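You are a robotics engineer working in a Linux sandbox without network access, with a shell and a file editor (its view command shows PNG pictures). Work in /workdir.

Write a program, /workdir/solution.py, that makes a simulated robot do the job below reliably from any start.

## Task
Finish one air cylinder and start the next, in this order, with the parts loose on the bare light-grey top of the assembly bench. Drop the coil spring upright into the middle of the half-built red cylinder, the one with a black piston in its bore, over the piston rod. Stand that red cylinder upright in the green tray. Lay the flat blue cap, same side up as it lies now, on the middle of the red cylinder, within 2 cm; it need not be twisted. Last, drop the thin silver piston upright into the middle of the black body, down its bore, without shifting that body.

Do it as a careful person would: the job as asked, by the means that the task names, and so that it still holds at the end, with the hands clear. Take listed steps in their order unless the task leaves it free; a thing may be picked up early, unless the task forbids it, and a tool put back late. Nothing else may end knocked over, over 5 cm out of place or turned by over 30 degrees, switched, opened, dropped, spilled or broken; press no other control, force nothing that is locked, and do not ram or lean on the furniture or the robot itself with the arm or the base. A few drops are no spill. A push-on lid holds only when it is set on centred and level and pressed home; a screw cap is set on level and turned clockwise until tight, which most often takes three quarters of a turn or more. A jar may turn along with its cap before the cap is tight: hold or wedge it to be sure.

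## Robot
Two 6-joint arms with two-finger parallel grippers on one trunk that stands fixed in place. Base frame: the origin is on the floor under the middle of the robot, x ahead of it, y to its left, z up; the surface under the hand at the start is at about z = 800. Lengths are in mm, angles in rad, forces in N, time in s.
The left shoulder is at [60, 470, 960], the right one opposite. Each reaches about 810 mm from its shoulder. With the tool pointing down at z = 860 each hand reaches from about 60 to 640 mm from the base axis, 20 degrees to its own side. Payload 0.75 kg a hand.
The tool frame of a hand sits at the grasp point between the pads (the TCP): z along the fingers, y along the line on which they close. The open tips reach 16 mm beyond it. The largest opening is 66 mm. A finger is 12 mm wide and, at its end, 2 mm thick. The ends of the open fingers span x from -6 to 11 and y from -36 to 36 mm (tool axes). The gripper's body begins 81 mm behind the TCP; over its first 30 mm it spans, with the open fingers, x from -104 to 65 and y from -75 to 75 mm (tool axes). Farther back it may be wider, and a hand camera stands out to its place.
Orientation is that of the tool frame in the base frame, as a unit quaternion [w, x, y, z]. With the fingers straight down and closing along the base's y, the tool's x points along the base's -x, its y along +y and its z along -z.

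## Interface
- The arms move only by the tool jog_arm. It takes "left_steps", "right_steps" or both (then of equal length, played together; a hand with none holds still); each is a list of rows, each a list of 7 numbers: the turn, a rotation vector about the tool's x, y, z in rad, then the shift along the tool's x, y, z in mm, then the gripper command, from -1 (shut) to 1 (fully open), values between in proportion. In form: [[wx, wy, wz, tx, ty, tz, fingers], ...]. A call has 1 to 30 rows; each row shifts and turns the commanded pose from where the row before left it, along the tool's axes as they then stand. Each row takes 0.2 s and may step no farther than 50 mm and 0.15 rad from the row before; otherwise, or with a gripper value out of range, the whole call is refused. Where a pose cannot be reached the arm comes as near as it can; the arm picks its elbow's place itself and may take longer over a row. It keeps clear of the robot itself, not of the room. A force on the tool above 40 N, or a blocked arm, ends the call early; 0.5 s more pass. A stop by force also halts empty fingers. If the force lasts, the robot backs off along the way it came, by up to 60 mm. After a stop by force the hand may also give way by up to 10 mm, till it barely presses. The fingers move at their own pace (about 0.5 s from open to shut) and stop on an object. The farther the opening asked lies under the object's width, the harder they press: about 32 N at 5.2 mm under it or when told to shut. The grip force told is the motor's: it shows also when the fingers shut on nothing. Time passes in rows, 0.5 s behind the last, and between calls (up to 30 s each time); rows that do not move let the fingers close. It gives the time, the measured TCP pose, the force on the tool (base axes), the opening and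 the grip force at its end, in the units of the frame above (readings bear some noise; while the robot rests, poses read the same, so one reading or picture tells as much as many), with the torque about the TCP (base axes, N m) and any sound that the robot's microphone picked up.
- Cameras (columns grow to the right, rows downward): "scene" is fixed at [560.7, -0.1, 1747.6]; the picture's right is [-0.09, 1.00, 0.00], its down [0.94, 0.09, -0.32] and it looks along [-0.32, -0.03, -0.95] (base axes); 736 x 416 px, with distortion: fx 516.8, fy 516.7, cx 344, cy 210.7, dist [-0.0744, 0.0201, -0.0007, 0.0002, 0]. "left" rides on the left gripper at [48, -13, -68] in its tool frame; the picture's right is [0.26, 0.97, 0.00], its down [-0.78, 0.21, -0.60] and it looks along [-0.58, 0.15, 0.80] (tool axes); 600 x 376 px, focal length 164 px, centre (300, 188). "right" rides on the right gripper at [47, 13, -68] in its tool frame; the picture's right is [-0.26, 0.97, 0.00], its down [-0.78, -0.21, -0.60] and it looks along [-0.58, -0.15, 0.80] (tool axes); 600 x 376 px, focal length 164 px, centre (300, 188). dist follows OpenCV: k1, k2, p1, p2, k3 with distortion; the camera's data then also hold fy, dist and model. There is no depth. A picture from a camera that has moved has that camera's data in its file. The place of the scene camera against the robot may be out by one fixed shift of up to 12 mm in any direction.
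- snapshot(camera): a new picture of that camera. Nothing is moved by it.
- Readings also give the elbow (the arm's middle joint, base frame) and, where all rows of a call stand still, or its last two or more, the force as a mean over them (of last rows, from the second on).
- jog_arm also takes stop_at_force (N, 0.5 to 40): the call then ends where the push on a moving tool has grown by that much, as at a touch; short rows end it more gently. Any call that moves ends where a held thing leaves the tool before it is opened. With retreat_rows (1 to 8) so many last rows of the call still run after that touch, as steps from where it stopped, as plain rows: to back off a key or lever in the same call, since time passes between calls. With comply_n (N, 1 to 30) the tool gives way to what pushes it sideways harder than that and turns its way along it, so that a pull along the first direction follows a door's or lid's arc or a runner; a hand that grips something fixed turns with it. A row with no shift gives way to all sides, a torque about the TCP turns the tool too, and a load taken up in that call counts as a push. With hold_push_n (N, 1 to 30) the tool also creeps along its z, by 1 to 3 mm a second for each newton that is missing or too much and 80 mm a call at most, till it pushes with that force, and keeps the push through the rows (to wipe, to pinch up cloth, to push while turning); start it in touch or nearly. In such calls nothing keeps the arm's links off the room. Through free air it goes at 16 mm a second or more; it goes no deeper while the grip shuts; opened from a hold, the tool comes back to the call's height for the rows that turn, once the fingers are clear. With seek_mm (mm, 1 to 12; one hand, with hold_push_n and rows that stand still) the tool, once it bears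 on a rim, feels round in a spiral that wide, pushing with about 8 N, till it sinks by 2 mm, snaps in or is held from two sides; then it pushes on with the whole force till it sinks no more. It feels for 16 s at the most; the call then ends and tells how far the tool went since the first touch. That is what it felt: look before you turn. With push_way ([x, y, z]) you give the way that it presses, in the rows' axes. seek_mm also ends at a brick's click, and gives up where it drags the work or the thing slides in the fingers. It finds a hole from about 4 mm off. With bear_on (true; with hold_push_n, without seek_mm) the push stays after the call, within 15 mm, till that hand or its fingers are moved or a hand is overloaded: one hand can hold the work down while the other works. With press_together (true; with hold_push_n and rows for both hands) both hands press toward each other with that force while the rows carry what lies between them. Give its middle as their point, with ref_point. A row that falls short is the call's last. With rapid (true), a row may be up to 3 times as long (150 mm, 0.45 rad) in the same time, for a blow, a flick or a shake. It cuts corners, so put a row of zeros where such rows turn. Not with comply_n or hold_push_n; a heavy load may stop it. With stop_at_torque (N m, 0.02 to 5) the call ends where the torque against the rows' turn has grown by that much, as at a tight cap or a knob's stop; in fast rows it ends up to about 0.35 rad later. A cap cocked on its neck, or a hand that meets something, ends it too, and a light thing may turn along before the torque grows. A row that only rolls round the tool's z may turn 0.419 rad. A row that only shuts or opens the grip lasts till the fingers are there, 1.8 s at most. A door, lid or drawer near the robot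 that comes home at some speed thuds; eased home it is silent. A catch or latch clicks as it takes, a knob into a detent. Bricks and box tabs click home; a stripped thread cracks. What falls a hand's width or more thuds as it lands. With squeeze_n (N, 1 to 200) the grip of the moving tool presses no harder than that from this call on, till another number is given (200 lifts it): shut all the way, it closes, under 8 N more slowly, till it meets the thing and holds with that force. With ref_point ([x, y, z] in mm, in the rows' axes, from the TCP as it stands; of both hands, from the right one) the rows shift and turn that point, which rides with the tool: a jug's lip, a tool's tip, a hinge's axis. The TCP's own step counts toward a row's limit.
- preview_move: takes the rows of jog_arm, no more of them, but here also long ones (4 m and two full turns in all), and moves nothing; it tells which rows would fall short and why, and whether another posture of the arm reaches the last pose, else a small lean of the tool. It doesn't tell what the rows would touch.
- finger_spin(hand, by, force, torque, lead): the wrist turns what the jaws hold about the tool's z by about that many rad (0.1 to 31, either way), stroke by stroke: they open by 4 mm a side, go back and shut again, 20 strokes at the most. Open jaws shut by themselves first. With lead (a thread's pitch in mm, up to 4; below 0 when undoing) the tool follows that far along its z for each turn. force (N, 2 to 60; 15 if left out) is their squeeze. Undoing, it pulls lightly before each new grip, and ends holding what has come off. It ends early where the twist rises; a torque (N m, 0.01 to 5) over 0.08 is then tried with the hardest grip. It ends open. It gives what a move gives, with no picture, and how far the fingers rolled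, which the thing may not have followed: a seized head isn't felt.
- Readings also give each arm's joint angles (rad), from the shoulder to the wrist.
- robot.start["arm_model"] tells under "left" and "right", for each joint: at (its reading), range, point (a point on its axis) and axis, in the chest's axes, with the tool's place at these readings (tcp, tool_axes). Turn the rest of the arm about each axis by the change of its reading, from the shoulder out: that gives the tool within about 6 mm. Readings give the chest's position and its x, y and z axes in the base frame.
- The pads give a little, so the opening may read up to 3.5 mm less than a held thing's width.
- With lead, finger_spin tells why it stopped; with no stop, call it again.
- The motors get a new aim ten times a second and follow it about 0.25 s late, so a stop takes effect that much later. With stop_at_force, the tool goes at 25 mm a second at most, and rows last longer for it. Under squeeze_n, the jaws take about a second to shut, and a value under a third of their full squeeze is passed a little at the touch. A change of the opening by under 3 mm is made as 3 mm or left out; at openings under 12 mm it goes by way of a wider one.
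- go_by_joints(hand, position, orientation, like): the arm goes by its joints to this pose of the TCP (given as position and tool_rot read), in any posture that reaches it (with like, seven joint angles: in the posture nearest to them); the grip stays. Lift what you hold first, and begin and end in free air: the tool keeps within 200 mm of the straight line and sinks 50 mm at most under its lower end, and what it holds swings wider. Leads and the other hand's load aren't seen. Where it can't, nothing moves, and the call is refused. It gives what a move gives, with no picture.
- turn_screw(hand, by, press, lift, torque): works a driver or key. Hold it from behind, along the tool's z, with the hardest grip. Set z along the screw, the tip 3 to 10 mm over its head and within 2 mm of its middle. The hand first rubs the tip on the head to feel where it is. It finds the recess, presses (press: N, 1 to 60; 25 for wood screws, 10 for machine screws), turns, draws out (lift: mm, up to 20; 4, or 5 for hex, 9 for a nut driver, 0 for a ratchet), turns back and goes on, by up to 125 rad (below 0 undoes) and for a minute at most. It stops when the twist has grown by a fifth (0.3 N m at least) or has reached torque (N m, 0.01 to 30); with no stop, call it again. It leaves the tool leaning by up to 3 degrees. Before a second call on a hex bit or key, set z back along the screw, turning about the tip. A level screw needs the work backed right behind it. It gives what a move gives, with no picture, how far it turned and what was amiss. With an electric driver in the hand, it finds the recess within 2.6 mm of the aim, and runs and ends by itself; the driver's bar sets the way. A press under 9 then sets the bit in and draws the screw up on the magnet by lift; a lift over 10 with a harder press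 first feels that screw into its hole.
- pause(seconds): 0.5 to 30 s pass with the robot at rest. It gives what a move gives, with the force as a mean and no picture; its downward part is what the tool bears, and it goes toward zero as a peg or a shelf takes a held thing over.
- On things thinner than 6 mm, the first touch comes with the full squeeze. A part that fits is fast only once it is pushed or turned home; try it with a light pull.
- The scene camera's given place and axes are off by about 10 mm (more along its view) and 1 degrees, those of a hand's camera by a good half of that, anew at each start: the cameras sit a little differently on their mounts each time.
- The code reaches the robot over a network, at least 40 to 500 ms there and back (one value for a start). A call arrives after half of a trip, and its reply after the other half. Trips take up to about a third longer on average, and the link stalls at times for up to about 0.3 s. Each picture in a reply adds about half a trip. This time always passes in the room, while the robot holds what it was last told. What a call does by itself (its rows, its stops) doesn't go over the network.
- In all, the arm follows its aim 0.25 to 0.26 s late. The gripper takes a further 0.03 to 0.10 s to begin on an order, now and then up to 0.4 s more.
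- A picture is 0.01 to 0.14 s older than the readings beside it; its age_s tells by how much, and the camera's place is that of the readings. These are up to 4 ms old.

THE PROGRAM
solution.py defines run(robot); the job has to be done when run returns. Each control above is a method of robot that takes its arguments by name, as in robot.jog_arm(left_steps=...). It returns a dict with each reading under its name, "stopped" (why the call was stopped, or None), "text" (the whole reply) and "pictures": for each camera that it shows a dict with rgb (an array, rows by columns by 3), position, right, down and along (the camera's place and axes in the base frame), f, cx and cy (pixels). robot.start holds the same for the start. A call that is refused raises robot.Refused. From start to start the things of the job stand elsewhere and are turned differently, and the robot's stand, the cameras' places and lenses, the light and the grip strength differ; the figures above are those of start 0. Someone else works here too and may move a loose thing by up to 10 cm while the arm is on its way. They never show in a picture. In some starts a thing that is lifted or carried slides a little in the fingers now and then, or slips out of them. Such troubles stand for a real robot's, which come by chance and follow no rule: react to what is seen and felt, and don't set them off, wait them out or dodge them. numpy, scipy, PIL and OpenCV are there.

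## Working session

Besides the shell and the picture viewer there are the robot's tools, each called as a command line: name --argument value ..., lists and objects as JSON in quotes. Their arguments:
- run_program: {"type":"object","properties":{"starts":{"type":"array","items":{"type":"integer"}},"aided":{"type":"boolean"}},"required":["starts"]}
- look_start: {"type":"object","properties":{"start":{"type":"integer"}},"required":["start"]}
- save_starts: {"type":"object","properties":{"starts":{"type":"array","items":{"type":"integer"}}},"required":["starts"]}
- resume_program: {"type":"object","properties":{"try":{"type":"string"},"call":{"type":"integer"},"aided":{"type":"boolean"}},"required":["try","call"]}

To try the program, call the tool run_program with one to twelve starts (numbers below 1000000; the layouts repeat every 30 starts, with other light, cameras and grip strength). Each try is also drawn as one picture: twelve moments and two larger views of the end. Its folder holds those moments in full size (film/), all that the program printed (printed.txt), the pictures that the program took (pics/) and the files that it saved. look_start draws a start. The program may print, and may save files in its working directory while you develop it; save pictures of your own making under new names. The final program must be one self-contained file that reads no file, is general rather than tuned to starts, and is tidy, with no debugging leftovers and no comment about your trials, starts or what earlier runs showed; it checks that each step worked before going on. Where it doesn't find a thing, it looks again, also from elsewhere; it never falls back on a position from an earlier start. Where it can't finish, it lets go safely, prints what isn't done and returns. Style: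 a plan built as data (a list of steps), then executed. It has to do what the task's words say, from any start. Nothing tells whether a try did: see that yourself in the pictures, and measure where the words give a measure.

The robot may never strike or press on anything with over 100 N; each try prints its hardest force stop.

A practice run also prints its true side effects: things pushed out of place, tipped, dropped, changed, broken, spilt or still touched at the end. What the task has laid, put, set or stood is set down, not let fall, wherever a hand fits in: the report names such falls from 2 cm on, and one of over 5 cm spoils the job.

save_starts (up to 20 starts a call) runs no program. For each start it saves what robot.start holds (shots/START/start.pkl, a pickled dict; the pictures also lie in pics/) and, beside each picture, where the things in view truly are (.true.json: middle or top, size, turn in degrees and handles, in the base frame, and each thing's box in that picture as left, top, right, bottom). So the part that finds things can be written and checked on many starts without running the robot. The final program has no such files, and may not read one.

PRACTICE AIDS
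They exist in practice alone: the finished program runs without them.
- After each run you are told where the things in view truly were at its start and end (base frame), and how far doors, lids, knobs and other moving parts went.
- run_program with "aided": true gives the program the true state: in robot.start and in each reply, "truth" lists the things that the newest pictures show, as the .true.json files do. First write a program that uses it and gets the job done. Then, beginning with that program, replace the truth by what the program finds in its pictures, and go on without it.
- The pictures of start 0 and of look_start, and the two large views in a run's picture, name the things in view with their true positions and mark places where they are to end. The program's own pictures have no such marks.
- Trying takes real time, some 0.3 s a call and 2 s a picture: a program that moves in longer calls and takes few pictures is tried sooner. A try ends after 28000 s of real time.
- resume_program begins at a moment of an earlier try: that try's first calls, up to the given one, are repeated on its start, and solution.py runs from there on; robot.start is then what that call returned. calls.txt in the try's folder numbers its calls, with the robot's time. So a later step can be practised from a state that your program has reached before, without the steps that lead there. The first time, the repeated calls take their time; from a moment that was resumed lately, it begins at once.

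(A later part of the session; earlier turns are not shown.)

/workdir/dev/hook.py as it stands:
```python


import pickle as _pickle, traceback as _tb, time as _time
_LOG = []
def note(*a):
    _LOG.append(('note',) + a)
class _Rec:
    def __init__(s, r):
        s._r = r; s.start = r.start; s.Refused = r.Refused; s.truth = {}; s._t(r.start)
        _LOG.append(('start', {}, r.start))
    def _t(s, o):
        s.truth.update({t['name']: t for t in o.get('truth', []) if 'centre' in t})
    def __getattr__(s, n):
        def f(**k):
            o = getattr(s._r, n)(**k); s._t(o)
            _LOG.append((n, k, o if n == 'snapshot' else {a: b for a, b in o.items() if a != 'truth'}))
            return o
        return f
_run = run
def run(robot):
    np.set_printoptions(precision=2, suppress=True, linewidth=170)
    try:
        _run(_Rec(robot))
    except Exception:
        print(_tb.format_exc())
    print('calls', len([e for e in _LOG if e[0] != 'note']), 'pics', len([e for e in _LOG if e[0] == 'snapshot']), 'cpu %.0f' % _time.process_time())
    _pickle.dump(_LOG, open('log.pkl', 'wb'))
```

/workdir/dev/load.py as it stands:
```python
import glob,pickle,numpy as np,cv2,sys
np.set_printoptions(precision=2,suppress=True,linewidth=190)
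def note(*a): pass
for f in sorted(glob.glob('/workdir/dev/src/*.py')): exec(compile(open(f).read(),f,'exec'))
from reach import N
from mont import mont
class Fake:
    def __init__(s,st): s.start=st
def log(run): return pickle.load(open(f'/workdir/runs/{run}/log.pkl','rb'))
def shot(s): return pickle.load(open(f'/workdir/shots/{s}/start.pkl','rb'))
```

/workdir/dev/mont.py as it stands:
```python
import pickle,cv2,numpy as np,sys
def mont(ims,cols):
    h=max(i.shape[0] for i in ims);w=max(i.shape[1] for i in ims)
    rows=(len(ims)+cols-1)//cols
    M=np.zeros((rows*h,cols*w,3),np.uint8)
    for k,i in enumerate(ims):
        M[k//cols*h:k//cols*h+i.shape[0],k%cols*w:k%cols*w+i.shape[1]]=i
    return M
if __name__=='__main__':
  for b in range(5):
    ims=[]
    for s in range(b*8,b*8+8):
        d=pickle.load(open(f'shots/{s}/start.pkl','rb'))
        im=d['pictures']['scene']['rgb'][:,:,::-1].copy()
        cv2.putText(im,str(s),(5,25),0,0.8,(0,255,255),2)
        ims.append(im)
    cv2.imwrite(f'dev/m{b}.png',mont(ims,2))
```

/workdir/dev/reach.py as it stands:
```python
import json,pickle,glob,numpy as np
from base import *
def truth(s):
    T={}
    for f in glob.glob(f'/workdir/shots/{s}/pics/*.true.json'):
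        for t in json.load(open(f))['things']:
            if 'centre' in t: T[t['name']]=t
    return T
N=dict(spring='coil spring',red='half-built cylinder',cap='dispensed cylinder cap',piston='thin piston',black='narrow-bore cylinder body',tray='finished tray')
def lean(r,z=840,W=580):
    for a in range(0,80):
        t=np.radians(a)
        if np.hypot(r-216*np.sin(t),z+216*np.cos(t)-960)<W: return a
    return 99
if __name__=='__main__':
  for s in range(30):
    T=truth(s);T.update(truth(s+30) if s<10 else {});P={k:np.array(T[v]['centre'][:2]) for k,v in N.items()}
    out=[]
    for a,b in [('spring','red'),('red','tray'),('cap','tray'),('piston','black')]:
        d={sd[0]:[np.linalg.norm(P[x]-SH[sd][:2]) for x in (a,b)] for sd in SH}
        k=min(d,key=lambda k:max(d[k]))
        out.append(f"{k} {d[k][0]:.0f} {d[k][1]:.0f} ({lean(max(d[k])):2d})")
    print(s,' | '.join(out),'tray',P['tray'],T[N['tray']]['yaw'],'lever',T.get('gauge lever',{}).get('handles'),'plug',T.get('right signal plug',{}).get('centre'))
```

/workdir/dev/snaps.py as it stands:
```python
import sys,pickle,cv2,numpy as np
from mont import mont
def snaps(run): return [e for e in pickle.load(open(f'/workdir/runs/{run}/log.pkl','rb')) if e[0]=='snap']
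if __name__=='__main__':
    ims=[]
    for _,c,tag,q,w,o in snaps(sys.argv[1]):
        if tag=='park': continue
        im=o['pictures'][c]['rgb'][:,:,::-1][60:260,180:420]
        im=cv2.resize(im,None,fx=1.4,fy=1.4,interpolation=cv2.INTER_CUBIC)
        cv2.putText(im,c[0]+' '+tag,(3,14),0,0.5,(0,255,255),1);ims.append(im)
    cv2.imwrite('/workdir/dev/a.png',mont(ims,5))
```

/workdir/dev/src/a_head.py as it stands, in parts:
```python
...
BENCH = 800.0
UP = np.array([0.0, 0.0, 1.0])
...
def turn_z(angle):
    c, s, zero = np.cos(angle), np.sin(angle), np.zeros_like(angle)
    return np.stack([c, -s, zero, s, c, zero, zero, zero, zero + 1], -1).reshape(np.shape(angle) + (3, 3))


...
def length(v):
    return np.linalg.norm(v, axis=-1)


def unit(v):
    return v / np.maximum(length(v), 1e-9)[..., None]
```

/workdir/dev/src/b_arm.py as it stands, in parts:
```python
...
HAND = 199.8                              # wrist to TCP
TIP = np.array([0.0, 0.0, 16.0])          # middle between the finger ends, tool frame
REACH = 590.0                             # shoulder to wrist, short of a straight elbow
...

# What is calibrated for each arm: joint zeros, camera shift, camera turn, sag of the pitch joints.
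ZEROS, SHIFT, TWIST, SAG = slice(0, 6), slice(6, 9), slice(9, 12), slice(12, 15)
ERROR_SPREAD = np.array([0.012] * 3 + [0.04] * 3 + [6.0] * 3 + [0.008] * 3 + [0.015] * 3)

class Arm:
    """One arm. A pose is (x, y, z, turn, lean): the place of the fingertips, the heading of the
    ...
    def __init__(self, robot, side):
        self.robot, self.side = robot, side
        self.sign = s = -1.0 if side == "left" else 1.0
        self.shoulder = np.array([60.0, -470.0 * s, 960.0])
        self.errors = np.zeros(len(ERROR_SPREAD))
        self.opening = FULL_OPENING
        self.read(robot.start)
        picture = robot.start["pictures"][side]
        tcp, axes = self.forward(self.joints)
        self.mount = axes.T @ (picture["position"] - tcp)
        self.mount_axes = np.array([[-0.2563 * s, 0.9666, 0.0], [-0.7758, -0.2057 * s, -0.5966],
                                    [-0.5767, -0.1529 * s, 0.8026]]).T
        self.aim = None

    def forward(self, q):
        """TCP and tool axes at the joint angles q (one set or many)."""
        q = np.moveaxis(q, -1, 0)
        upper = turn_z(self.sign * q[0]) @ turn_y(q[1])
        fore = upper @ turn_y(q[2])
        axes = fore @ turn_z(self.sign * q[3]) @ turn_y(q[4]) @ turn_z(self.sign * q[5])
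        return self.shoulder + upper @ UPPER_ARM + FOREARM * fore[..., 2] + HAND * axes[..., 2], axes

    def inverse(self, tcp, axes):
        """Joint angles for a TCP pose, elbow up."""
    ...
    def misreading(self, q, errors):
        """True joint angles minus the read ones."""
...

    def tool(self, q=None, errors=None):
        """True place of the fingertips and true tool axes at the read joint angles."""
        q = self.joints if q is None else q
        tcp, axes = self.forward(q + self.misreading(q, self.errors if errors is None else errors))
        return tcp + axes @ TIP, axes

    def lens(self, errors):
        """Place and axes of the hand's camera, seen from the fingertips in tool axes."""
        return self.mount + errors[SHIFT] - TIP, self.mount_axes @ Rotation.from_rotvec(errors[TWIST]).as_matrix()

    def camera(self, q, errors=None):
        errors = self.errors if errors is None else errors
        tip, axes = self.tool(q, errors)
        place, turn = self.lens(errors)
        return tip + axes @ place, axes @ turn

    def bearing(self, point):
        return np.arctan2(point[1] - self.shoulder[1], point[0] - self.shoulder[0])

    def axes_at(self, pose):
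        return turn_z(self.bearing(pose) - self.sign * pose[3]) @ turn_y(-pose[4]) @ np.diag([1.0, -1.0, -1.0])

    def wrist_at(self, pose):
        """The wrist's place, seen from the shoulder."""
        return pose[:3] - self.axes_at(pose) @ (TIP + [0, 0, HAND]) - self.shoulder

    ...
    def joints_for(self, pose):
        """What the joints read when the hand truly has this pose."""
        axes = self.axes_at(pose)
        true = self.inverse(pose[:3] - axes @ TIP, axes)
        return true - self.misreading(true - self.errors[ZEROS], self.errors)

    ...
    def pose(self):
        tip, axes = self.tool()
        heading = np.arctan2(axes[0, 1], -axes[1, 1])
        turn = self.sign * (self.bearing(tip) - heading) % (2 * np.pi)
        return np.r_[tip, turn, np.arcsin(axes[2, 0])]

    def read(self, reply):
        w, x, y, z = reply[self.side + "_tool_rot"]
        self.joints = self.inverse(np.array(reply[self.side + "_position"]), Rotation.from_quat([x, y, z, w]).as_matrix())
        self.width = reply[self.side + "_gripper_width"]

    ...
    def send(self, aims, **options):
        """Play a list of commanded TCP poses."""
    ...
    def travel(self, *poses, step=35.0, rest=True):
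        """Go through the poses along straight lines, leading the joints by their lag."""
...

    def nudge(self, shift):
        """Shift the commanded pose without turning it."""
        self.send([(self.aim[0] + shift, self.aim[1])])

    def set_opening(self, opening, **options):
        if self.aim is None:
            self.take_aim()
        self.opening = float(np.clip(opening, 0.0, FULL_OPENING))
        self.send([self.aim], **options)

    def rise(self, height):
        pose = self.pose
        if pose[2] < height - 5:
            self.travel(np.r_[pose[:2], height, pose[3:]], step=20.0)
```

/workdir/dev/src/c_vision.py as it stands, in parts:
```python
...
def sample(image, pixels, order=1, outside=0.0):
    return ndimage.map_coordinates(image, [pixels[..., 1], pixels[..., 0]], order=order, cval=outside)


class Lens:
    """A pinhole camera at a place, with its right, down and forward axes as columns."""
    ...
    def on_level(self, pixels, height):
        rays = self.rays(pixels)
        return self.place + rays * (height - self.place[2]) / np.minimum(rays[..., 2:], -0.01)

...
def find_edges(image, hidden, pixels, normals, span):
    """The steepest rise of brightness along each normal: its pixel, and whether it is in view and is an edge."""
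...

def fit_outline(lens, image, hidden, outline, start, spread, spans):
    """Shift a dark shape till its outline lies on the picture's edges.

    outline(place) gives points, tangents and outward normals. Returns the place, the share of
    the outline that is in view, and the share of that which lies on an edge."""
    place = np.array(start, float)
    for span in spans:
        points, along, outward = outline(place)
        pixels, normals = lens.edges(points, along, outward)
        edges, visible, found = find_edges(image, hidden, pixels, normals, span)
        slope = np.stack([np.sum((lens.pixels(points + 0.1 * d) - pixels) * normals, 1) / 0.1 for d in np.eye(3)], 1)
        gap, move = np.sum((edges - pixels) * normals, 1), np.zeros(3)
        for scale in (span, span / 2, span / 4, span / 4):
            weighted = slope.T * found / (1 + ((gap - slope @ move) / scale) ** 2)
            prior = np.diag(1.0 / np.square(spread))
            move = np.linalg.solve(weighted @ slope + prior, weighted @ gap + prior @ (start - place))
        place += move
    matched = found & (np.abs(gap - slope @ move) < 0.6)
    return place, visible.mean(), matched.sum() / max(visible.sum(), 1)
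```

View /workdir/dev/a.png

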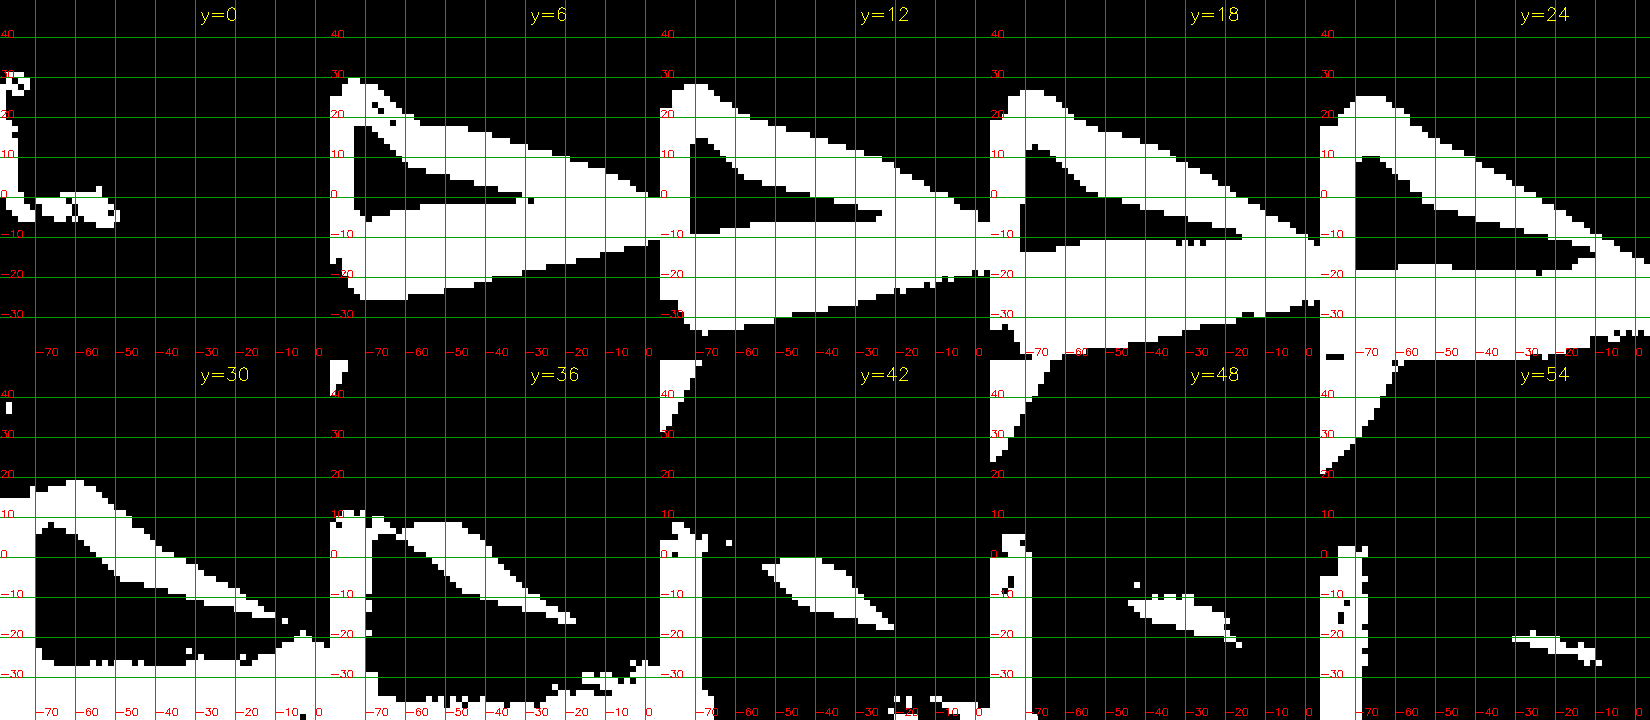

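```bash
cd /workdir/dev; python - <<'E'
s=open('src/b_arm.py').read()
s=s.replace("TIP = np.array([0.0, 0.0, 16.0]) ","TIP = np.array([2.5, 0.0, 16.0]) ")
s=s.replace("# What is calibrated for each arm: joint zeros, camera shift, camera turn, sag of the pitch joints.","# What is calibrated for each arm: joint zeros, shift and twist of the hand, sag of the pitch joints.")
s=s.replace("[6.0] * 3 + [0.008] * 3","[1.0] * 3 + [0.007] * 3")
a=s.index("        picture = robot.start");b=s.index("        self.aim = None")
s=s[:a]+'''        tcp, axes = self.forward(self.joints)
        self.given_mount = (axes.T @ (robot.start["pictures"][side]["position"] - tcp),
                            np.array([[-0.2563 * s, 0.9666, 0.0], [-0.7758, -0.2057 * s, -0.5966],
                                      [-0.5767, -0.1529 * s, 0.8026]]).T)
        self.mount_error = np.zeros(6)
'''+s[b:]
a=s.index("    def tool(");b=s.index("    def bearing(")
s=s[:a]+'''    def tool(self, q=None, errors=None):
        """True place of the fingertips and true tool axes at the read joint angles."""
        q = self.joints if q is None else q
        errors = self.errors if errors is None else errors
        tcp, axes = self.forward(q + self.misreading(q, errors))
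        return tcp + axes @ (TIP + errors[SHIFT]), axes @ Rotation.from_rotvec(errors[TWIST]).as_matrix()

    def mount(self, error=None):
        """Place and axes of the hand's camera, seen from the fingertips in tool axes."""
        error = self.mount_error if error is None else error
        place, axes = self.given_mount
        return place + error[:3] - TIP, axes @ Rotation.from_rotvec(error[3:]).as_matrix()

    def camera(self, q, errors=None):
        tip, axes = self.tool(q, errors)
        place, turn = self.mount()
        return tip + axes @ place, axes @ turn

'''+s[b:]
s=s.replace('''        axes = self.axes_at(pose)
        true = self.inverse(pose[:3] - axes @ TIP, axes)''','''        axes = self.axes_at(pose) @ Rotation.from_rotvec(-self.errors[TWIST]).as_matrix()
        true = self.inverse(pose[:3] - axes @ (TIP + self.errors[SHIFT]), axes)''')
open('src/b_arm.py','w').write(s)
s=open('src/c_vision.py').read()
s=s[:s.index("def fit_outline")]+'''def fit_outline(image, hidden, outline, start, spread, spans):
    """Adjust a dark shape till its outline lies on the picture's edges.

    outline(values) gives the outline's pixels and outward normals. Returns the values, the share
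    of the outline that is in view, and the share of that which lies on an edge."""
    values = np.array(start, float)
    prior = np.diag(1.0 / np.square(spread))
    for span in spans:
        pixels, normals = outline(values)
        edges, visible, found = find_edges(image, hidden, pixels, normals, span)
        slope = np.stack([np.sum((outline(values + d)[0] - pixels) * normals, 1) for d in 1e-5 * np.eye(len(values))], 1) / 1e-5
        gap, move = np.sum((edges - pixels) * normals, 1), np.zeros(len(values))
        for scale in (span, span / 2, span / 4, span / 4):
            weighted = slope.T * found / (1 + ((gap - slope @ move) / scale) ** 2)
            move = np.linalg.solve(weighted @ slope + prior, weighted @ gap + prior @ (start - values))
        values += move
    matched = found & (np.abs(gap - slope @ move) < 0.7)
    return values, visible.mean(), matched.sum() / max(visible.sum(), 1)


def drum_outline(lens, top, radius, depth, count=72):
    """Outline of an upright drum with the middle of its top face at the given place."""
    toward = lens.place - top
    half = np.arccos(min(radius / max(length(toward[:2]), 1e-6), 1.0))
    angles = np.linspace(-np.pi, np.pi, count, endpoint=False) + np.pi / count
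    outward = turn_z(angles + np.arctan2(toward[1], toward[0]))[..., 0]
    points = top + radius * outward - depth * np.outer(np.abs(angles) < half, UP)
    return lens.edges(points, np.cross(UP, outward), outward)


# A finger, seen from the middle of its end (y outward): its edges that show against the bench,
# as (from, to, outward), and the corners of two blocks that cover all of it.
FINGER_EDGES = (((-3.5, 0, 0), (3.5, 0, 0), (0, -1, 1)),
                ((-6.26, 0.38, -4), (-18.5, 3.76, -40), (-1, -1, 0)),
                ((5.57, 3.53, -3), (10.4, 12.7, -25), (1, 0, 1)))
FINGER_BLOCKS = ([(-5, 0, 0), (5, 0, 0), (-5, 2.3, 0), (5, 2.3, 0), (17.5, 5, -57), (17.5, 26, -57), (-29, 6, -70), (-29, 26, -70)],
                 [(x, y, z) for y in (4, 27) for x, z in ((18, -55), (27, -63), (30, -70), (29, -77), (18, -88), (-25, -88), (-25, -60))])


def finger_outline(lens, width):
    share = np.linspace(0, 1, 14)[:, None]
    rows = []
    for side in (-1, 1):
        for edge in FINGER_EDGES:
            start, end, outward = np.array(edge) * [1, side, 1]
            rows.append(np.broadcast_arrays(start + share * (end - start) + [0, side * width / 2, 0], unit(end - start), outward))
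    return lens.edges(*np.concatenate(rows, 1))


class View:
    """A picture of a hand's camera, with the state of the arm that took it."""

    def __init__(self, arm, picture):
        self.arm, self.picture, self.width = arm, picture, arm.width
        self.rgb = picture["rgb"].astype(np.float32) / 255
        place, turn = arm.given_mount
        axes = np.array([picture["right"], picture["down"], picture["along"]]).T @ turn.T
        self.joints = arm.inverse(picture["position"] - axes @ place, axes)

    def lens(self):
        return Lens(self.picture, *self.arm.camera(self.joints))

    def fingers(self, margin=2):
        """Mask of the pixels that the fingers cover."""
        lens, mask = Lens(self.picture, *self.arm.mount()), np.zeros(self.rgb.shape[:2], np.uint8)
        for side in (-1, 1):
            for block in FINGER_BLOCKS:
                corners = lens.pixels((np.array(block) + [0, self.width / 2, 0]) * [1, side, 1])
                cv2.fillConvexPoly(mask, cv2.convexHull(np.rint(corners).astype(np.int32)), 1)
        mask[-45:] = 1
        return cv2.dilate(mask, cv2.getStructuringElement(cv2.MORPH_ELLIPSE, (2 * margin + 1,) * 2))

    def coloured(self, name):
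        r, g, b = np.moveaxis(cv2.blur(self.rgb, (3, 3)), -1, 0)
        if name == "red":
            return (r > 1.5 * g) & (r > 1.3 * b) & (r > 0.15)
        if name == "cap":
            return (b > 2.0 * r) & (b > 1.35 * g) & (b > 0.25)
        if name == "tray":
            return (g > 1.2 * r) & (g > 1.08 * b) & (g > 0.12)
        return np.maximum(r, b) < 0.55 * np.percentile(g[:160], 75)


def calibrate_mount(views):
    """Find where the camera truly sits on the hand, from the open fingers. Tells whether it did."""
    arm, picture, width = views[0].arm, views[0].picture, views[0].width
    grey = np.max([view.rgb.mean(2) for view in views], 0)
    smooth = np.clip(cv2.GaussianBlur(grey, (0, 0), 1.5), 0.2, 0.45)
    place, axes = arm.mount(np.zeros(6))
    shifts = np.stack(np.meshgrid(*[np.arange(-21, 21.1, 1.5)] * 3), -1).reshape(-1, 1, 3)
    pixels, normals = finger_outline(Lens(picture, place + shifts, axes), width)
    best = (sample(smooth, pixels + 2 * normals, 0) - sample(smooth, pixels - 2 * normals, 0)).sum(1).argmax()
    arm.mount_error, _, matched = fit_outline(
        grey ** 2.2, np.zeros(grey.shape, np.uint8), lambda error: finger_outline(Lens(picture, *arm.mount(error)), width),
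        np.r_[shifts[best, 0], 0, 0, 0], [20.0] * 3 + [0.02] * 3, (4, 2, 1.5))
    note("mount", arm.side, arm.mount_error, matched)
    return matched > 0.75


'''
open('src/c_vision.py','w').write(s)
E
cat > src/d_find.py <<'E'
# ---------------------------------------------------------------- finding the parts

Drum = namedtuple("Drum", "height depth channel")
DRUMS = {"red": Drum(25.0, 25.0, 1), "black": Drum(22.0, 22.0, 1), "cap": Drum(8.0, 3.0, 0)}
DRUM_RADIUS = 20.0
ZONE = np.array([[180.0, -640.0], [680.0, 520.0]])     # the part of the bench that is searched


def in_zone(point):
    return np.all((point[..., :2] > ZONE[0]) & (point[..., :2] < ZONE[1]), -1)


def fit_drum(view, name, top, hidden, spread=(30, 30, 30), spans=(6, 3, 1.5, 1.5)):
    lens, drum = view.lens(), DRUMS[name]
    return fit_outline(view.rgb[..., drum.channel] ** 2.2, hidden,
                       lambda place: drum_outline(lens, place, DRUM_RADIUS, drum.depth), top, spread, spans)


def find_drums(view, name, floor=BENCH):
    """Tops of all things in the picture that have this part's colour, shape and size."""
    lens, hidden, drum = view.lens(), view.fingers(), DRUMS[name]
    mask = cv2.morphologyEx((view.coloured(name) & (hidden == 0)).astype(np.uint8), cv2.MORPH_CLOSE, np.ones((3, 3)))
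    found = []
    for contour in cv2.findContours(mask, cv2.RETR_EXTERNAL, cv2.CHAIN_APPROX_SIMPLE)[0]:
        blob = cv2.moments(cv2.convexHull(contour))
        if blob["m00"] < 80:
            continue
        middle = lens.on_level([blob["m10"] / blob["m00"], blob["m01"] / blob["m00"]], floor + drum.height - drum.depth / 2)
        top = middle + UP * drum.depth / 2
        area = cv2.contourArea(drum_outline(lens, top, DRUM_RADIUS, drum.depth)[0].astype(np.float32))
        if not (in_zone(top) and 0.55 * area < blob["m00"] < 1.7 * area):
            continue
        fitted, visible, matched = fit_drum(view, name, top, hidden, spread=(100, 100, 100))
        if visible > 0.65 and matched > 0.8 and length(fitted - top) < 0.22 * length(top - lens.place):
            found.append(fitted)
    return found


E
cat > src/e_world.py <<'E'
# ---------------------------------------------------------------- what is known of the bench

class Mark:
    """A part for as long as it stays put: the middle of its top."""

    def __init__(self, name, top):
        self.name, self.top = name, np.array(top, float)


Sighting = namedtuple("Sighting", "arm joints mark seen")     # seen: the top in the camera's frame


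def calibrate(arms, sightings):
    """Adjust the arms' errors and the marks till all sightings of each mark agree."""
    marks = list({id(s.mark): s.mark for s in sightings}.values())
    size = len(ERROR_SPREAD) + len(DRUMS)
    tops = np.array([mark.top for mark in marks])
    groups = []
    for arm in arms:
        own = [s for s in sightings if s.arm is arm]
        if own:
            groups.append((arm, np.array([s.joints for s in own]), np.array([s.seen for s in own]),
                           [marks.index(s.mark) for s in own], [list(DRUMS).index(s.mark.name) for s in own]))

    def unpack(values):
        return values[:size * len(groups)].reshape(-1, size), np.c_[values[size * len(groups):].reshape(-1, 2), np.zeros(len(marks))]

    def misfit(values):
        scaled, moves = unpack(values)
        rows = [scaled.ravel()]
        for own, (arm, joints, seen, index, kind) in zip(scaled, groups):
            place, axes = arm.camera(joints, own[:-len(DRUMS)] * ERROR_SPREAD)
            gap = np.einsum("nij,ni->nj", axes, (tops + moves)[index] - place) - seen
            far = length(seen) / 100
            along = np.sum(gap * unit(seen), 1)
            across = (gap - along[:, None] * unit(seen)) / (0.25 * far[:, None])
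            both = np.c_[across, along / (0.8 * far ** 2) + own[-len(DRUMS):][kind]]
            rows.append((both / (1 + length(both)[:, None] ** 2 / 9) ** 0.3).ravel())
        return np.concatenate(rows)

    start = np.concatenate([np.r_[group[0].errors / ERROR_SPREAD, np.zeros(len(DRUMS))] for group in groups] + [np.zeros(2 * len(marks))])
    result = least_squares(misfit, start, method="lm", ftol=1e-4)
    scaled, moves = unpack(result.x)
    for own, group in zip(scaled, groups):
        group[0].errors = own[:-len(DRUMS)] * ERROR_SPREAD
    for mark, move in zip(marks, moves):
        mark.top += move
    return result


E
cat >> load.py <<'E'
def views(run):
    L=log(run);st=L[0][2];arms={s:Arm(Fake(st),s) for s in('left','right')};V=[];tag=None;T={}
    for e in L:
        if e[0]=='note': tag=e[1];continue
        T.update({t['name']:t for t in e[2].get('truth',[]) if 'centre' in t})
        if e[0]=='snapshot':
            c=e[1]['camera']
            if c in arms:
                v=View(arms[c],e[2]['pictures'][c]);v.tag=tag;v.T={k:np.array(T[n]['centre']) for k,n in N.items() if n in T};v.full={k:T[n] for k,n in N.items() if n in T};V.append(v)
        elif 'left_position' in e[2]:
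            for a in arms.values(): a.read(e[2])
    return arms,V
E
cat > t1.py <<'E'
from load import *
import time
for run in sys.argv[1:]:
    arms,V=views(run);t=time.time()
    for a in arms.values(): print(calibrate_mount([v for v in V if v.arm is a and v.tag=='survey']),a.mount_error[:3],np.degrees(a.mount_error[3:]))
    S=[];M={};print('t',time.time()-t)
    for it in range(2):
      S=[]
      for i,v in enumerate(V):
        for n in DRUMS:
            for top in find_drums(v,n):
                l=v.lens();e=top-v.T[n]-UP*DRUMS[n].height/2
                if it: print(i,n,e,round(length(top-l.place)))
                if length(e)<60: S.append(Sighting(v.arm,v.joints,M.setdefault(n,Mark(n,[*top[:2],800+DRUMS[n].height])),(top-l.place)@l.axes))
      print('t',time.time()-t,len(S));r=calibrate(arms.values(),S);print('t',time.time()-t,r.nfev,r.cost)
    for a in arms.values(): print(a.errors/ERROR_SPREAD)
    print({n:(M[n].top-V[-1].T[n])[:2] for n in M})
E
python t1.py 008_start0 008_start15 008_start21
```

```text
True [-1.32 -4.01  3.4 ] [-0.65  0.01  0.22]
True [-7.61  3.95  4.6 ] [-0.72  0.04  0.09]
t 0.8453004360198975
t 1.0254127979278564 11
t 1.2124521732330322 10 3.760365009073602
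1 red [ 2.47 -5.79 -1.5 ] 308
1 black [ 2.57 -2.44 -0.56] 221
2 black [ 3.07 -2.39 -0.71] 220
3 red [ 1.79 -3.55 -0.33] 189
8 red [ 2.76  5.35 -4.33] 450
9 cap [ 3.16 -7.75  3.02] 321
10 red [ 2.25 -0.45 -2.88] 257
10 black [ 2.76 -1.83 -0.01] 390
11 cap [ 2.09 -3.53 -0.11] 226
12 cap [ 2.1  -3.78  0.19] 226
13 cap [ 2.23 -3.98  0.36] 226
t 1.3856723308563232 11
t 1.4430885314941406 3 3.5289285802497847
[ 0.36  0.03  0.05 -0.32 -0.55 -0.89  0.35 -0.09  0.19  0.18  0.14  0.16 -0.62 -0.11 -0.61]
[ 0.64  0.37 -0.17 -1.06 -0.26  0.51  0.44 -0.03  0.12  0.07  0.84  0.09 -0.14  0.04 -0.45]
{'red': array([ 2.14, -3.51]), 'black': array([ 2.74, -2.44]), 'cap': array([ 2.12, -3.47])}
True [-5.71 -0.83 -1.02] [-0.15  0.5  -0.79]
True [ 13.15   0.69 -13.76] [ 0.22 -0.03  0.42]
t 0.7378852367401123
t 0.9098660945892334 10
t 1.1677312850952148 15 1.8542748780770868
3 red [-0.92 -1.67 -2.32] 409
3 black [-1.54  5.45 -3.03] 216
7 cap [-0.92  2.76  0.63] 250
8 red [-1.06  4.84 -0.28] 237
8 black [-1.65 13.39 -3.75] 459
8 cap [-0.25  2.65  1.66] 271
9 red [-0.62  3.89 -0.88] 217
9 cap [-1.15  3.   -0.12] 217
10 black [-3.28  6.72 -0.1 ] 265
13 cap [-0.91  4.1   1.15] 308
t 1.3252134323120117 10
t 1.399109125137329 4 1.695754564348792
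[ 0.15 -0.49 -0.3  -0.33  0.    0.04  0.02  0.03 -0.08  0.11  0.02 -0.01 -0.07  0.02 -0.  ]
[-0.19 -0.03 -0.34  0.83  0.35  0.47 -0.09 -0.12  0.12  0.02  0.39  0.08 -0.09  0.04 -0.09]
{'red': array([-1.1 ,  4.05]), 'black': array([-3.19,  6.52]), 'cap': array([-0.82,  2.71])}
True [ 1.73 -3.08 -9.74] [-0.7   0.08 -0.21]
True [ 1.81 -1.08 -4.39] [-0.33  0.32  0.34]
t 0.7331316471099854
t 0.8830549716949463 11
t 1.0289452075958252 8 6.422113796280163
1 red [-3.62 -4.17 -3.98] 437
1 black [-4.01 -0.55 -2.04] 363
3 red [-4.61 -0.61 -2.79] 278
3 black [-5.36  1.83 -0.15] 229
7 cap [-6.22  1.37  2.22] 316
8 red [-3.88  7.72 -3.12] 352
8 black [-3.78  7.74 -2.33] 455
8 cap [-5.07  3.31 -0.2 ] 275
9 cap [-5.38  3.3   1.06] 222
10 red [-5.09  3.3  -1.23] 199
10 black [ -56.58 -106.37    2.88] 197
10 black [-4.27  4.55 -2.81] 268
t 1.1763451099395752 11
t 1.2495999336242676 4 5.837920705357332
[-0.49 -0.36  0.34  0.53  0.47 -0.76 -0.17 -0.19 -0.17 -0.44 -0.13  0.14  0.48  0.03  0.09]
[-1.59  0.02 -0.28  1.52  0.56  0.01  0.78 -0.33  0.16  0.15  0.68  0.01  0.54 -0.1  -0.9 ]
{'red': array([-5.34,  2.54]), 'black': array([-5.48,  1.8 ]), 'cap': array([-4.94,  2.9 ])}
```

```bash
cd /workdir/dev; cat > t2.py <<'E'
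from load import *
from snaps import snaps
from geo import proj
ims=[]
for nm in('piston','spring'):
  for run in ['005_start0','005_start8','005_start21']:
    L=[]
    for _,c,tag,q,w,o in snaps(run):
        if c=='scene':continue
        p=o['pictures'][c]
        for t in o['truth']:
            if t['name']==N[nm]:
                b=t['box'];d=np.linalg.norm(np.array(t['centre'])-p['position']);uv=((b[0]+b[2])/2,(b[1]+b[3])/2)
                if 20<uv[0]<580 and 15<uv[1]<190: L.append((d,cv2.getRectSubPix(p['rgb'][:,:,::-1].copy(),(56,56),(round(uv[0])+.5,round(uv[1])+.5))))
    L.sort(key=lambda x:x[0]);L=(L+L)[:7]
    ims+=[cv2.resize(x[1],None,fx=4.4,fy=4.4,interpolation=cv2.INTER_CUBIC) for x in L]
cv2.imwrite('a.png',mont(ims,7))
E
python t2.py
```

```text
Traceback (most recent call last):
  File "/workdir/dev/t2.py", line 13, in <module>
    b=t['box'];d=np.linalg.norm(np.array(t['centre'])-p['position']);uv=((b[0]+b[2])/2,(b[1]+b[3])/2)
      ~^^^^^^^
KeyError: 'box'
```

View /workdir/dev/a.png

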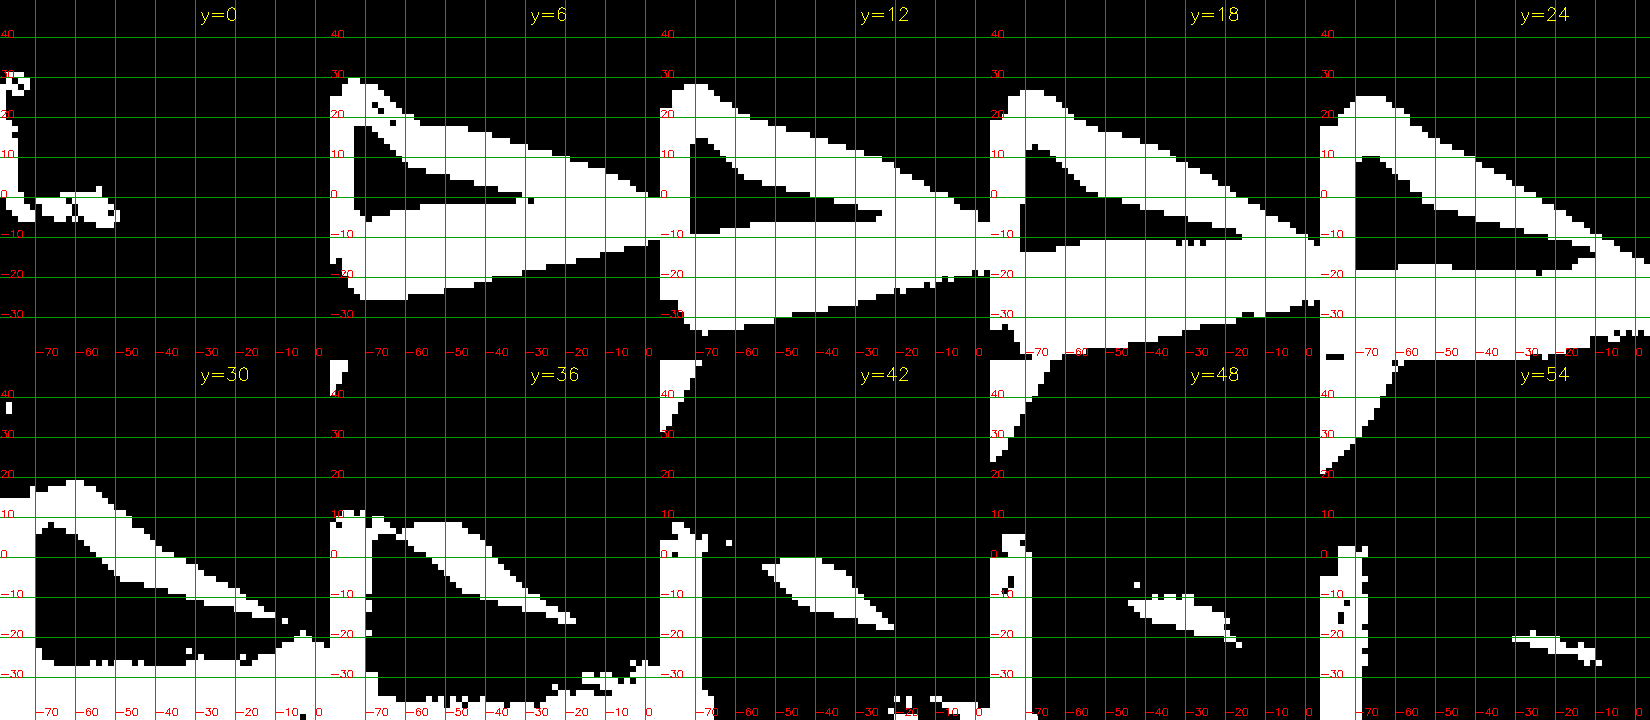

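```bash
cd /workdir/dev; python - <<'E'
s=open('src/b_arm.py').read()
a=s.index("    def nudge(");b=s.index("    def set_opening")
s=s[:a]+'''    def lower(self, goal, pace=1.5, steer=True):
        """Sink the fingertips to the goal in short steps that also work off the sideways error.

        Stops early where the hand comes to rest on something. Returns what is left to go."""
        heights = []
        outward = turn_z(self.bearing(goal))
        while True:
            gap = goal - self.tool()[0]
            heights.append(gap[2])
            patience = int(np.ceil(4.5 / pace))
            note("gap", outward.T @ gap)
            if gap[2] > -0.4 or len(heights) > patience and gap[2] - heights[-1 - patience] < 0.6:
                return gap
            shift = outward.T @ gap * steer
            shift += np.clip(shift, -0.4, 0.4) * [0.0, 1.0, 0.0]
            shift[2] = np.clip(gap[2], -pace, -0.7)
            self.send([(self.aim[0] + outward @ shift, self.aim[1])])

'''+s[b:]
open('src/b_arm.py','w').write(s)
s=open('src/d_find.py').read()
s=s.replace('''        if visible > 0.65 and matched > 0.8 and length(fitted - top) < 0.22 * length(top - lens.place):
            found.append(fitted)''','''        if visible > 0.65 and matched > 0.8 and length(fitted - top) < 0.22 * length(top - lens.place):
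            found.append(fitted)''')
a=s.index("def fit_drum");b=s.index("def find_drums")
s=s[:a]+'''def fit_drum(view, name, top, hidden, spread, spans=(6, 3, 1.5, 1.5)):
    """Fit a round part near the given place: its top, the share in view, the share that matches."""
    lens, drum = view.lens(), DRUMS[name]
    top, visible, matched = fit_outline(view.rgb[..., drum.channel] ** 2.2, hidden,
                                        lambda place: drum_outline(lens, place, DRUM_RADIUS, drum.depth), top, spread, spans)
    pixels, normals = drum_outline(lens, top, DRUM_RADIUS, drum.depth)
    free = sample(hidden, pixels, 0, 1) == 0
    inside = sample(view.coloured(name), pixels - 2.5 * normals, 0)[free].sum()
    amid_red = sample(view.coloured("red"), pixels + 2.5 * normals, 0)[free].sum() if name == "black" else 0
    return top, visible, matched if inside - amid_red > 0.65 * free.sum() else 0.0


'''+s[b:]
open('src/d_find.py','w').write(s)
E
cat >> src/e_world.py <<'E'
class Bench:
    """Where the parts are, kept up to date from every picture."""

    def __init__(self, arms):
        self.arms = arms
        self.marks, self.sightings = {}, []

    def add_sighting(self, view, mark, top):
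        lens = view.lens()
        self.sightings.append(Sighting(view.arm, view.joints, mark, (top - lens.place) @ lens.axes))

    def look(self, arm):
        """Take a picture; view.tops tells where it shows the round parts that are in their places."""
        view = View(arm, arm.robot.snapshot(camera=arm.side)["pictures"][arm.side])
        lens, hidden, pixels = view.lens(), view.fingers(), {}
        for name, mark in self.marks.items():
            far = length(mark.top - lens.place)
            if name not in DRUMS or far > 400 or (mark.top - lens.place) @ lens.axes[:, 2] < 0.4 * far:
                continue
            for start in [mark.top] + find_drums(view, name, mark.top[2] - DRUMS[name].height):
                top, visible, matched = fit_drum(view, name, start, hidden, (30, 30, 30))
                if visible > 0.45 and matched > 0.8 and length(top - mark.top) < 6 + 0.04 * far:
                    pixels[name] = lens.pixels(top)
                    if visible > 0.75:
                        self.add_sighting(view, mark, top)
                    note("seen", name, top - mark.top, visible, matched)
                    break
        if pixels:
            calibrate(self.arms, self.sightings)
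        view.tops = {name: view.lens().on_level(pixel, self.marks[name].top[2]) for name, pixel in pixels.items()}
        note("state", {a.side: (a.errors.copy(), a.mount_error.copy()) for a in self.arms}, {n: m.top.copy() for n, m in self.marks.items()}, view.tops)
        return view

    def mark_drums(self, views, names):
        """Mark each of these parts where most of the pictures show it."""
        for name in names:
            hits = [(view, top) for view in views for top in find_drums(view, name)]
            groups = [[hit for hit in hits if length(hit[1] - top) < 45] for _, top in hits]
            if groups:
                group = max(groups, key=lambda group: sum(1 / length(top - view.lens().place) for view, top in group))
                middle = np.median([top for _, top in group], 0)
                self.marks[name] = Mark(name, [middle[0], middle[1], BENCH + DRUMS[name].height])
                for view, top in group:
                    self.add_sighting(view, self.marks[name], top)
        if self.sightings:
            calibrate(self.arms, self.sightings)


E
cat > p2.py <<'E'
SURVEY = [(250, 300, 940, 0.7, 0.35), (420, 330, 930, 0.8, 0.5), (380, 200, 920, 1.9, 0.3), (470, 100, 920, 0.4, 0.45), (310, 70, 930, 0.7, 0.35)]
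HEIGHT = dict(spring=14, piston=21, red=25, black=22, cap=8, tray=3)
def run(robot):
    arms = [Arm(robot, s) for s in ('left', 'right')]; B = Bench(arms)
    def park(a): return (260, -420 * a.sign, 1040, 0.6, 0.2)
    for a in arms:
        a.rise(1060); p = a.pose
        a.travel((260, -420 * a.sign, 1060, p[3], 0), park(a))
    V = []
    for a in arms:
        for p in SURVEY:
            a.travel(np.array(p) * [1, -a.sign, 1, 1, 1] - [0, 40, 0, 0, 0]); note('survey'); V.append(B.look(a))
        print(calibrate_mount(V[-5:])); a.travel(park(a))
    for k in range(2):
        B.sightings = []; B.mark_drums(V, DRUMS)
    N = dict(spring='coil spring', red='half-built cylinder', cap='dispensed cylinder cap', piston='thin piston', black='narrow-bore cylinder body', tray='finished tray')
    T = lambda n: complex(*robot.truth[N[n]]['centre'][:2])
    anchors = [(B.marks[n], T(n)) for n in DRUMS]
    def oracle(n):
        e = np.array([complex(*m.top[:2]) for m, _ in anchors]); t = np.array([t for _, t in anchors])
        r = np.sum((e - e.mean()) * np.conj(t - t.mean())); z = e.mean() + r / abs(r) * (T(n) - t.mean())
        return np.array([z.real, z.imag, 800 + HEIGHT[n]])
    def where(n, v=None):
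        if n not in DRUMS: return oracle(n)
        if v and n not in v.tops: print('unseen', n)
        return v.tops[n] if v and n in v.tops else B.marks[n].top
    cur = None
    for part, dest, depth, opening, sink in [('spring', 'red', 5, 30, 5), ('red', 'tray', 12, 56, 1), ('cap', 'red', 4.5, 56, 2), ('piston', 'black', 7, 26, 10)]:
        def need(a):
            return next((l for l in np.arange(0.25, 1.2, 0.02) if all(length(a.wrist_at(np.r_[where(n) + [0, 0, 15], 0.3, l])) < 575 for n in (part, dest))), 9)
        a = min(arms, key=lambda a: (need(a), max(length(where(n) - a.shoulder) for n in (part, dest)))); lean = need(a)
        if cur and cur is not a: cur.travel(park(cur))
        cur = a; P = lambda p, dz=0, turn=0.3, back=0: np.r_[p + [0, 0, dz] - back * turn_z(a.bearing(p))[:, 0], turn, lean]
        def look(tag): note(tag); return B.look(a)
        a.opening = 66
        ref = dest if dest in DRUMS else part
        for dz, turn, back in ((70, 0.8, 50), (25, 0.3, 20)):
            a.travel(P(where(ref), dz, turn, back)); look('study')
        a.rise(880); a.opening = opening
        a.travel(P(where(part), 60, back=40)); v = look(part + '0')
        a.travel(P(where(part, v), 25, back=20)); v = look(part + '1')
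        a.travel(P(where(part, v), 25), P(where(part, v), 15), rest=False); v = look(part + '2')
        a.lower(where(part, v) + [0, 0, 5]); v = look(part + '3')
        top = where(part, v); g = a.lower(top - [0, 0, depth])
        a.set_opening(0); tip, axes = a.tool(); held = axes.T @ (top - tip); held[1] = 0; held += axes.T @ [0, 0, -HEIGHT[part]]
        print(part, a.side, round(lean, 2), 'gap', g, 'w', a.width, 'held', held); B.marks.pop(part, None)
        look(part + '4'); a.travel(P(tip, 15), step=10); look(part + '5'); a.travel(P(tip, 50), step=15)
        def goal(v, dz):
            t = where(dest, v); return t + [0, 0, dz] - a.axes_at(P(t)) @ held
        a.travel(P(goal(None, 30))); v = look(part + '6')
        a.travel(P(goal(v, 28)), P(goal(v, 20)), rest=False)
        a.lower(goal(v, 12), 1.0); v = look(part + '7')
        g = a.lower(goal(v, 3), 1.0); look(part + '8')
        g2 = a.lower(goal(v, -sink), steer=False); look(part + '9')
        print(' gate', g, 'end', g2, 'w', a.width, robot.truth[N[part]]['centre'], robot.truth[N[part]]['tilt'])
        tip, axes = a.tool()
        a.set_opening(a.width + 10); a.travel(P(tip, 30), step=15); a.set_opening(66)
        if part == 'red': B.marks[part] = Mark(part, [*(tip + axes @ held)[:2], 828])
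        if part == 'cap': B.marks.pop('red')
        look(part + 'A'); a.rise(890)
        print(' ->', robot.truth[N[part]]['centre'], robot.truth[N[part]]['tilt'], robot.truth[N[dest]]['centre'])
E
cat src/*.py p2.py hook.py > ../solution.py
```

```text
(no output)
```

run_program --starts '[8]' --aided true

```text
start 8: the program ran to its end; ended at 27 s after 8 calls; force stops 1, the hardest at 51 N; side effects: none; picture: runs/009_start8/film.png
truly, at the start (base frame, mm): coil spring middle [475.0, 8.0, 807.0], turned 133.0 degrees; half-built cylinder middle [475.0, -58.0, 812.0], turned -90.0 degrees; finished tray top [470.0, -234.0, 803.0], turned 42.0 degrees; dispensed cylinder cap middle [305.0, -87.0, 804.0], turned 57.0 degrees; thin piston middle [269.0, 115.0, 810.0], turned 154.0 degrees; narrow-bore cylinder body middle [435.0, 122.0, 811.0], turned 63.0 degrees; wide piston middle [475.0, -58.0, 813.0], turned -105.0 degrees; finished tray middle [470.0, -234.0, 807.0], turned 42.0 degrees; left signal plug middle [707.0, 117.0, 851.0], turned -90.0 degrees; wide-bore cylinder body middle [698.0, 315.0, 981.0], turned -78.0 degrees; left signal cable middle [740.0, 151.0, 858.0]
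truly, at the end (base frame, mm): coil spring middle [475.0, 8.0, 807.0], turned 133.0 degrees; half-built cylinder middle [475.0, -58.0, 812.0], turned -90.0 degrees; finished tray top [470.0, -234.0, 803.0], turned 42.0 degrees; dispensed cylinder cap middle [305.0, -87.0, 804.0], turned 57.0 degrees; thin piston middle [269.0, 115.0, 810.0], turned 154.0 degrees; narrow-bore cylinder body middle [435.0, 122.0, 811.0], turned 63.0 degrees; finished tray middle [470.0, -234.0, 807.0], turned 42.0 degrees; wide piston middle [475.0, -58.0, 813.0], turned -105.0 degrees; wide-bore cylinder body middle [698.0, 315.0, 981.0], turned -78.0 degrees
Traceback (most recent call last):
  File "solution.py", line 598, in run
    _run(_Rec(robot))
    ~~~~^^^^^^^^^^^^^
  File "solution.py", line 526, in run
    a.travel(np.array(p) * [1, -a.sign, 1, 1, 1] - [0, 40, 0, 0, 0]); note('survey'); V.append(B.look(a))
    ~~~~~~~~^^^^^^^^^^^^^^^^^^^^^^^^^^^^^^^^^^^^^^^^^^^^^^^^^^^^^^^^
  File "solution.py", line 195, in travel
    self.send([self.forward(q) for q in aims])
    ~~~~~~~~~^^^^^^^^^^^^^^^^^^^^^^^^^^^^^^^^^
  File "solution.py", line 178, in send
    raise Trouble(f"the {self.side} arm stopped: {reply['stopped'] or 'out of reach'}")
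<run_path>.Trouble: the left arm stopped: stopped in row 9 (left hand): the force on the tool passed its limit at 51 N (the readings are from after the stop); the commanded pose is now the measured one

calls 9 pics 0 cpu 0
```

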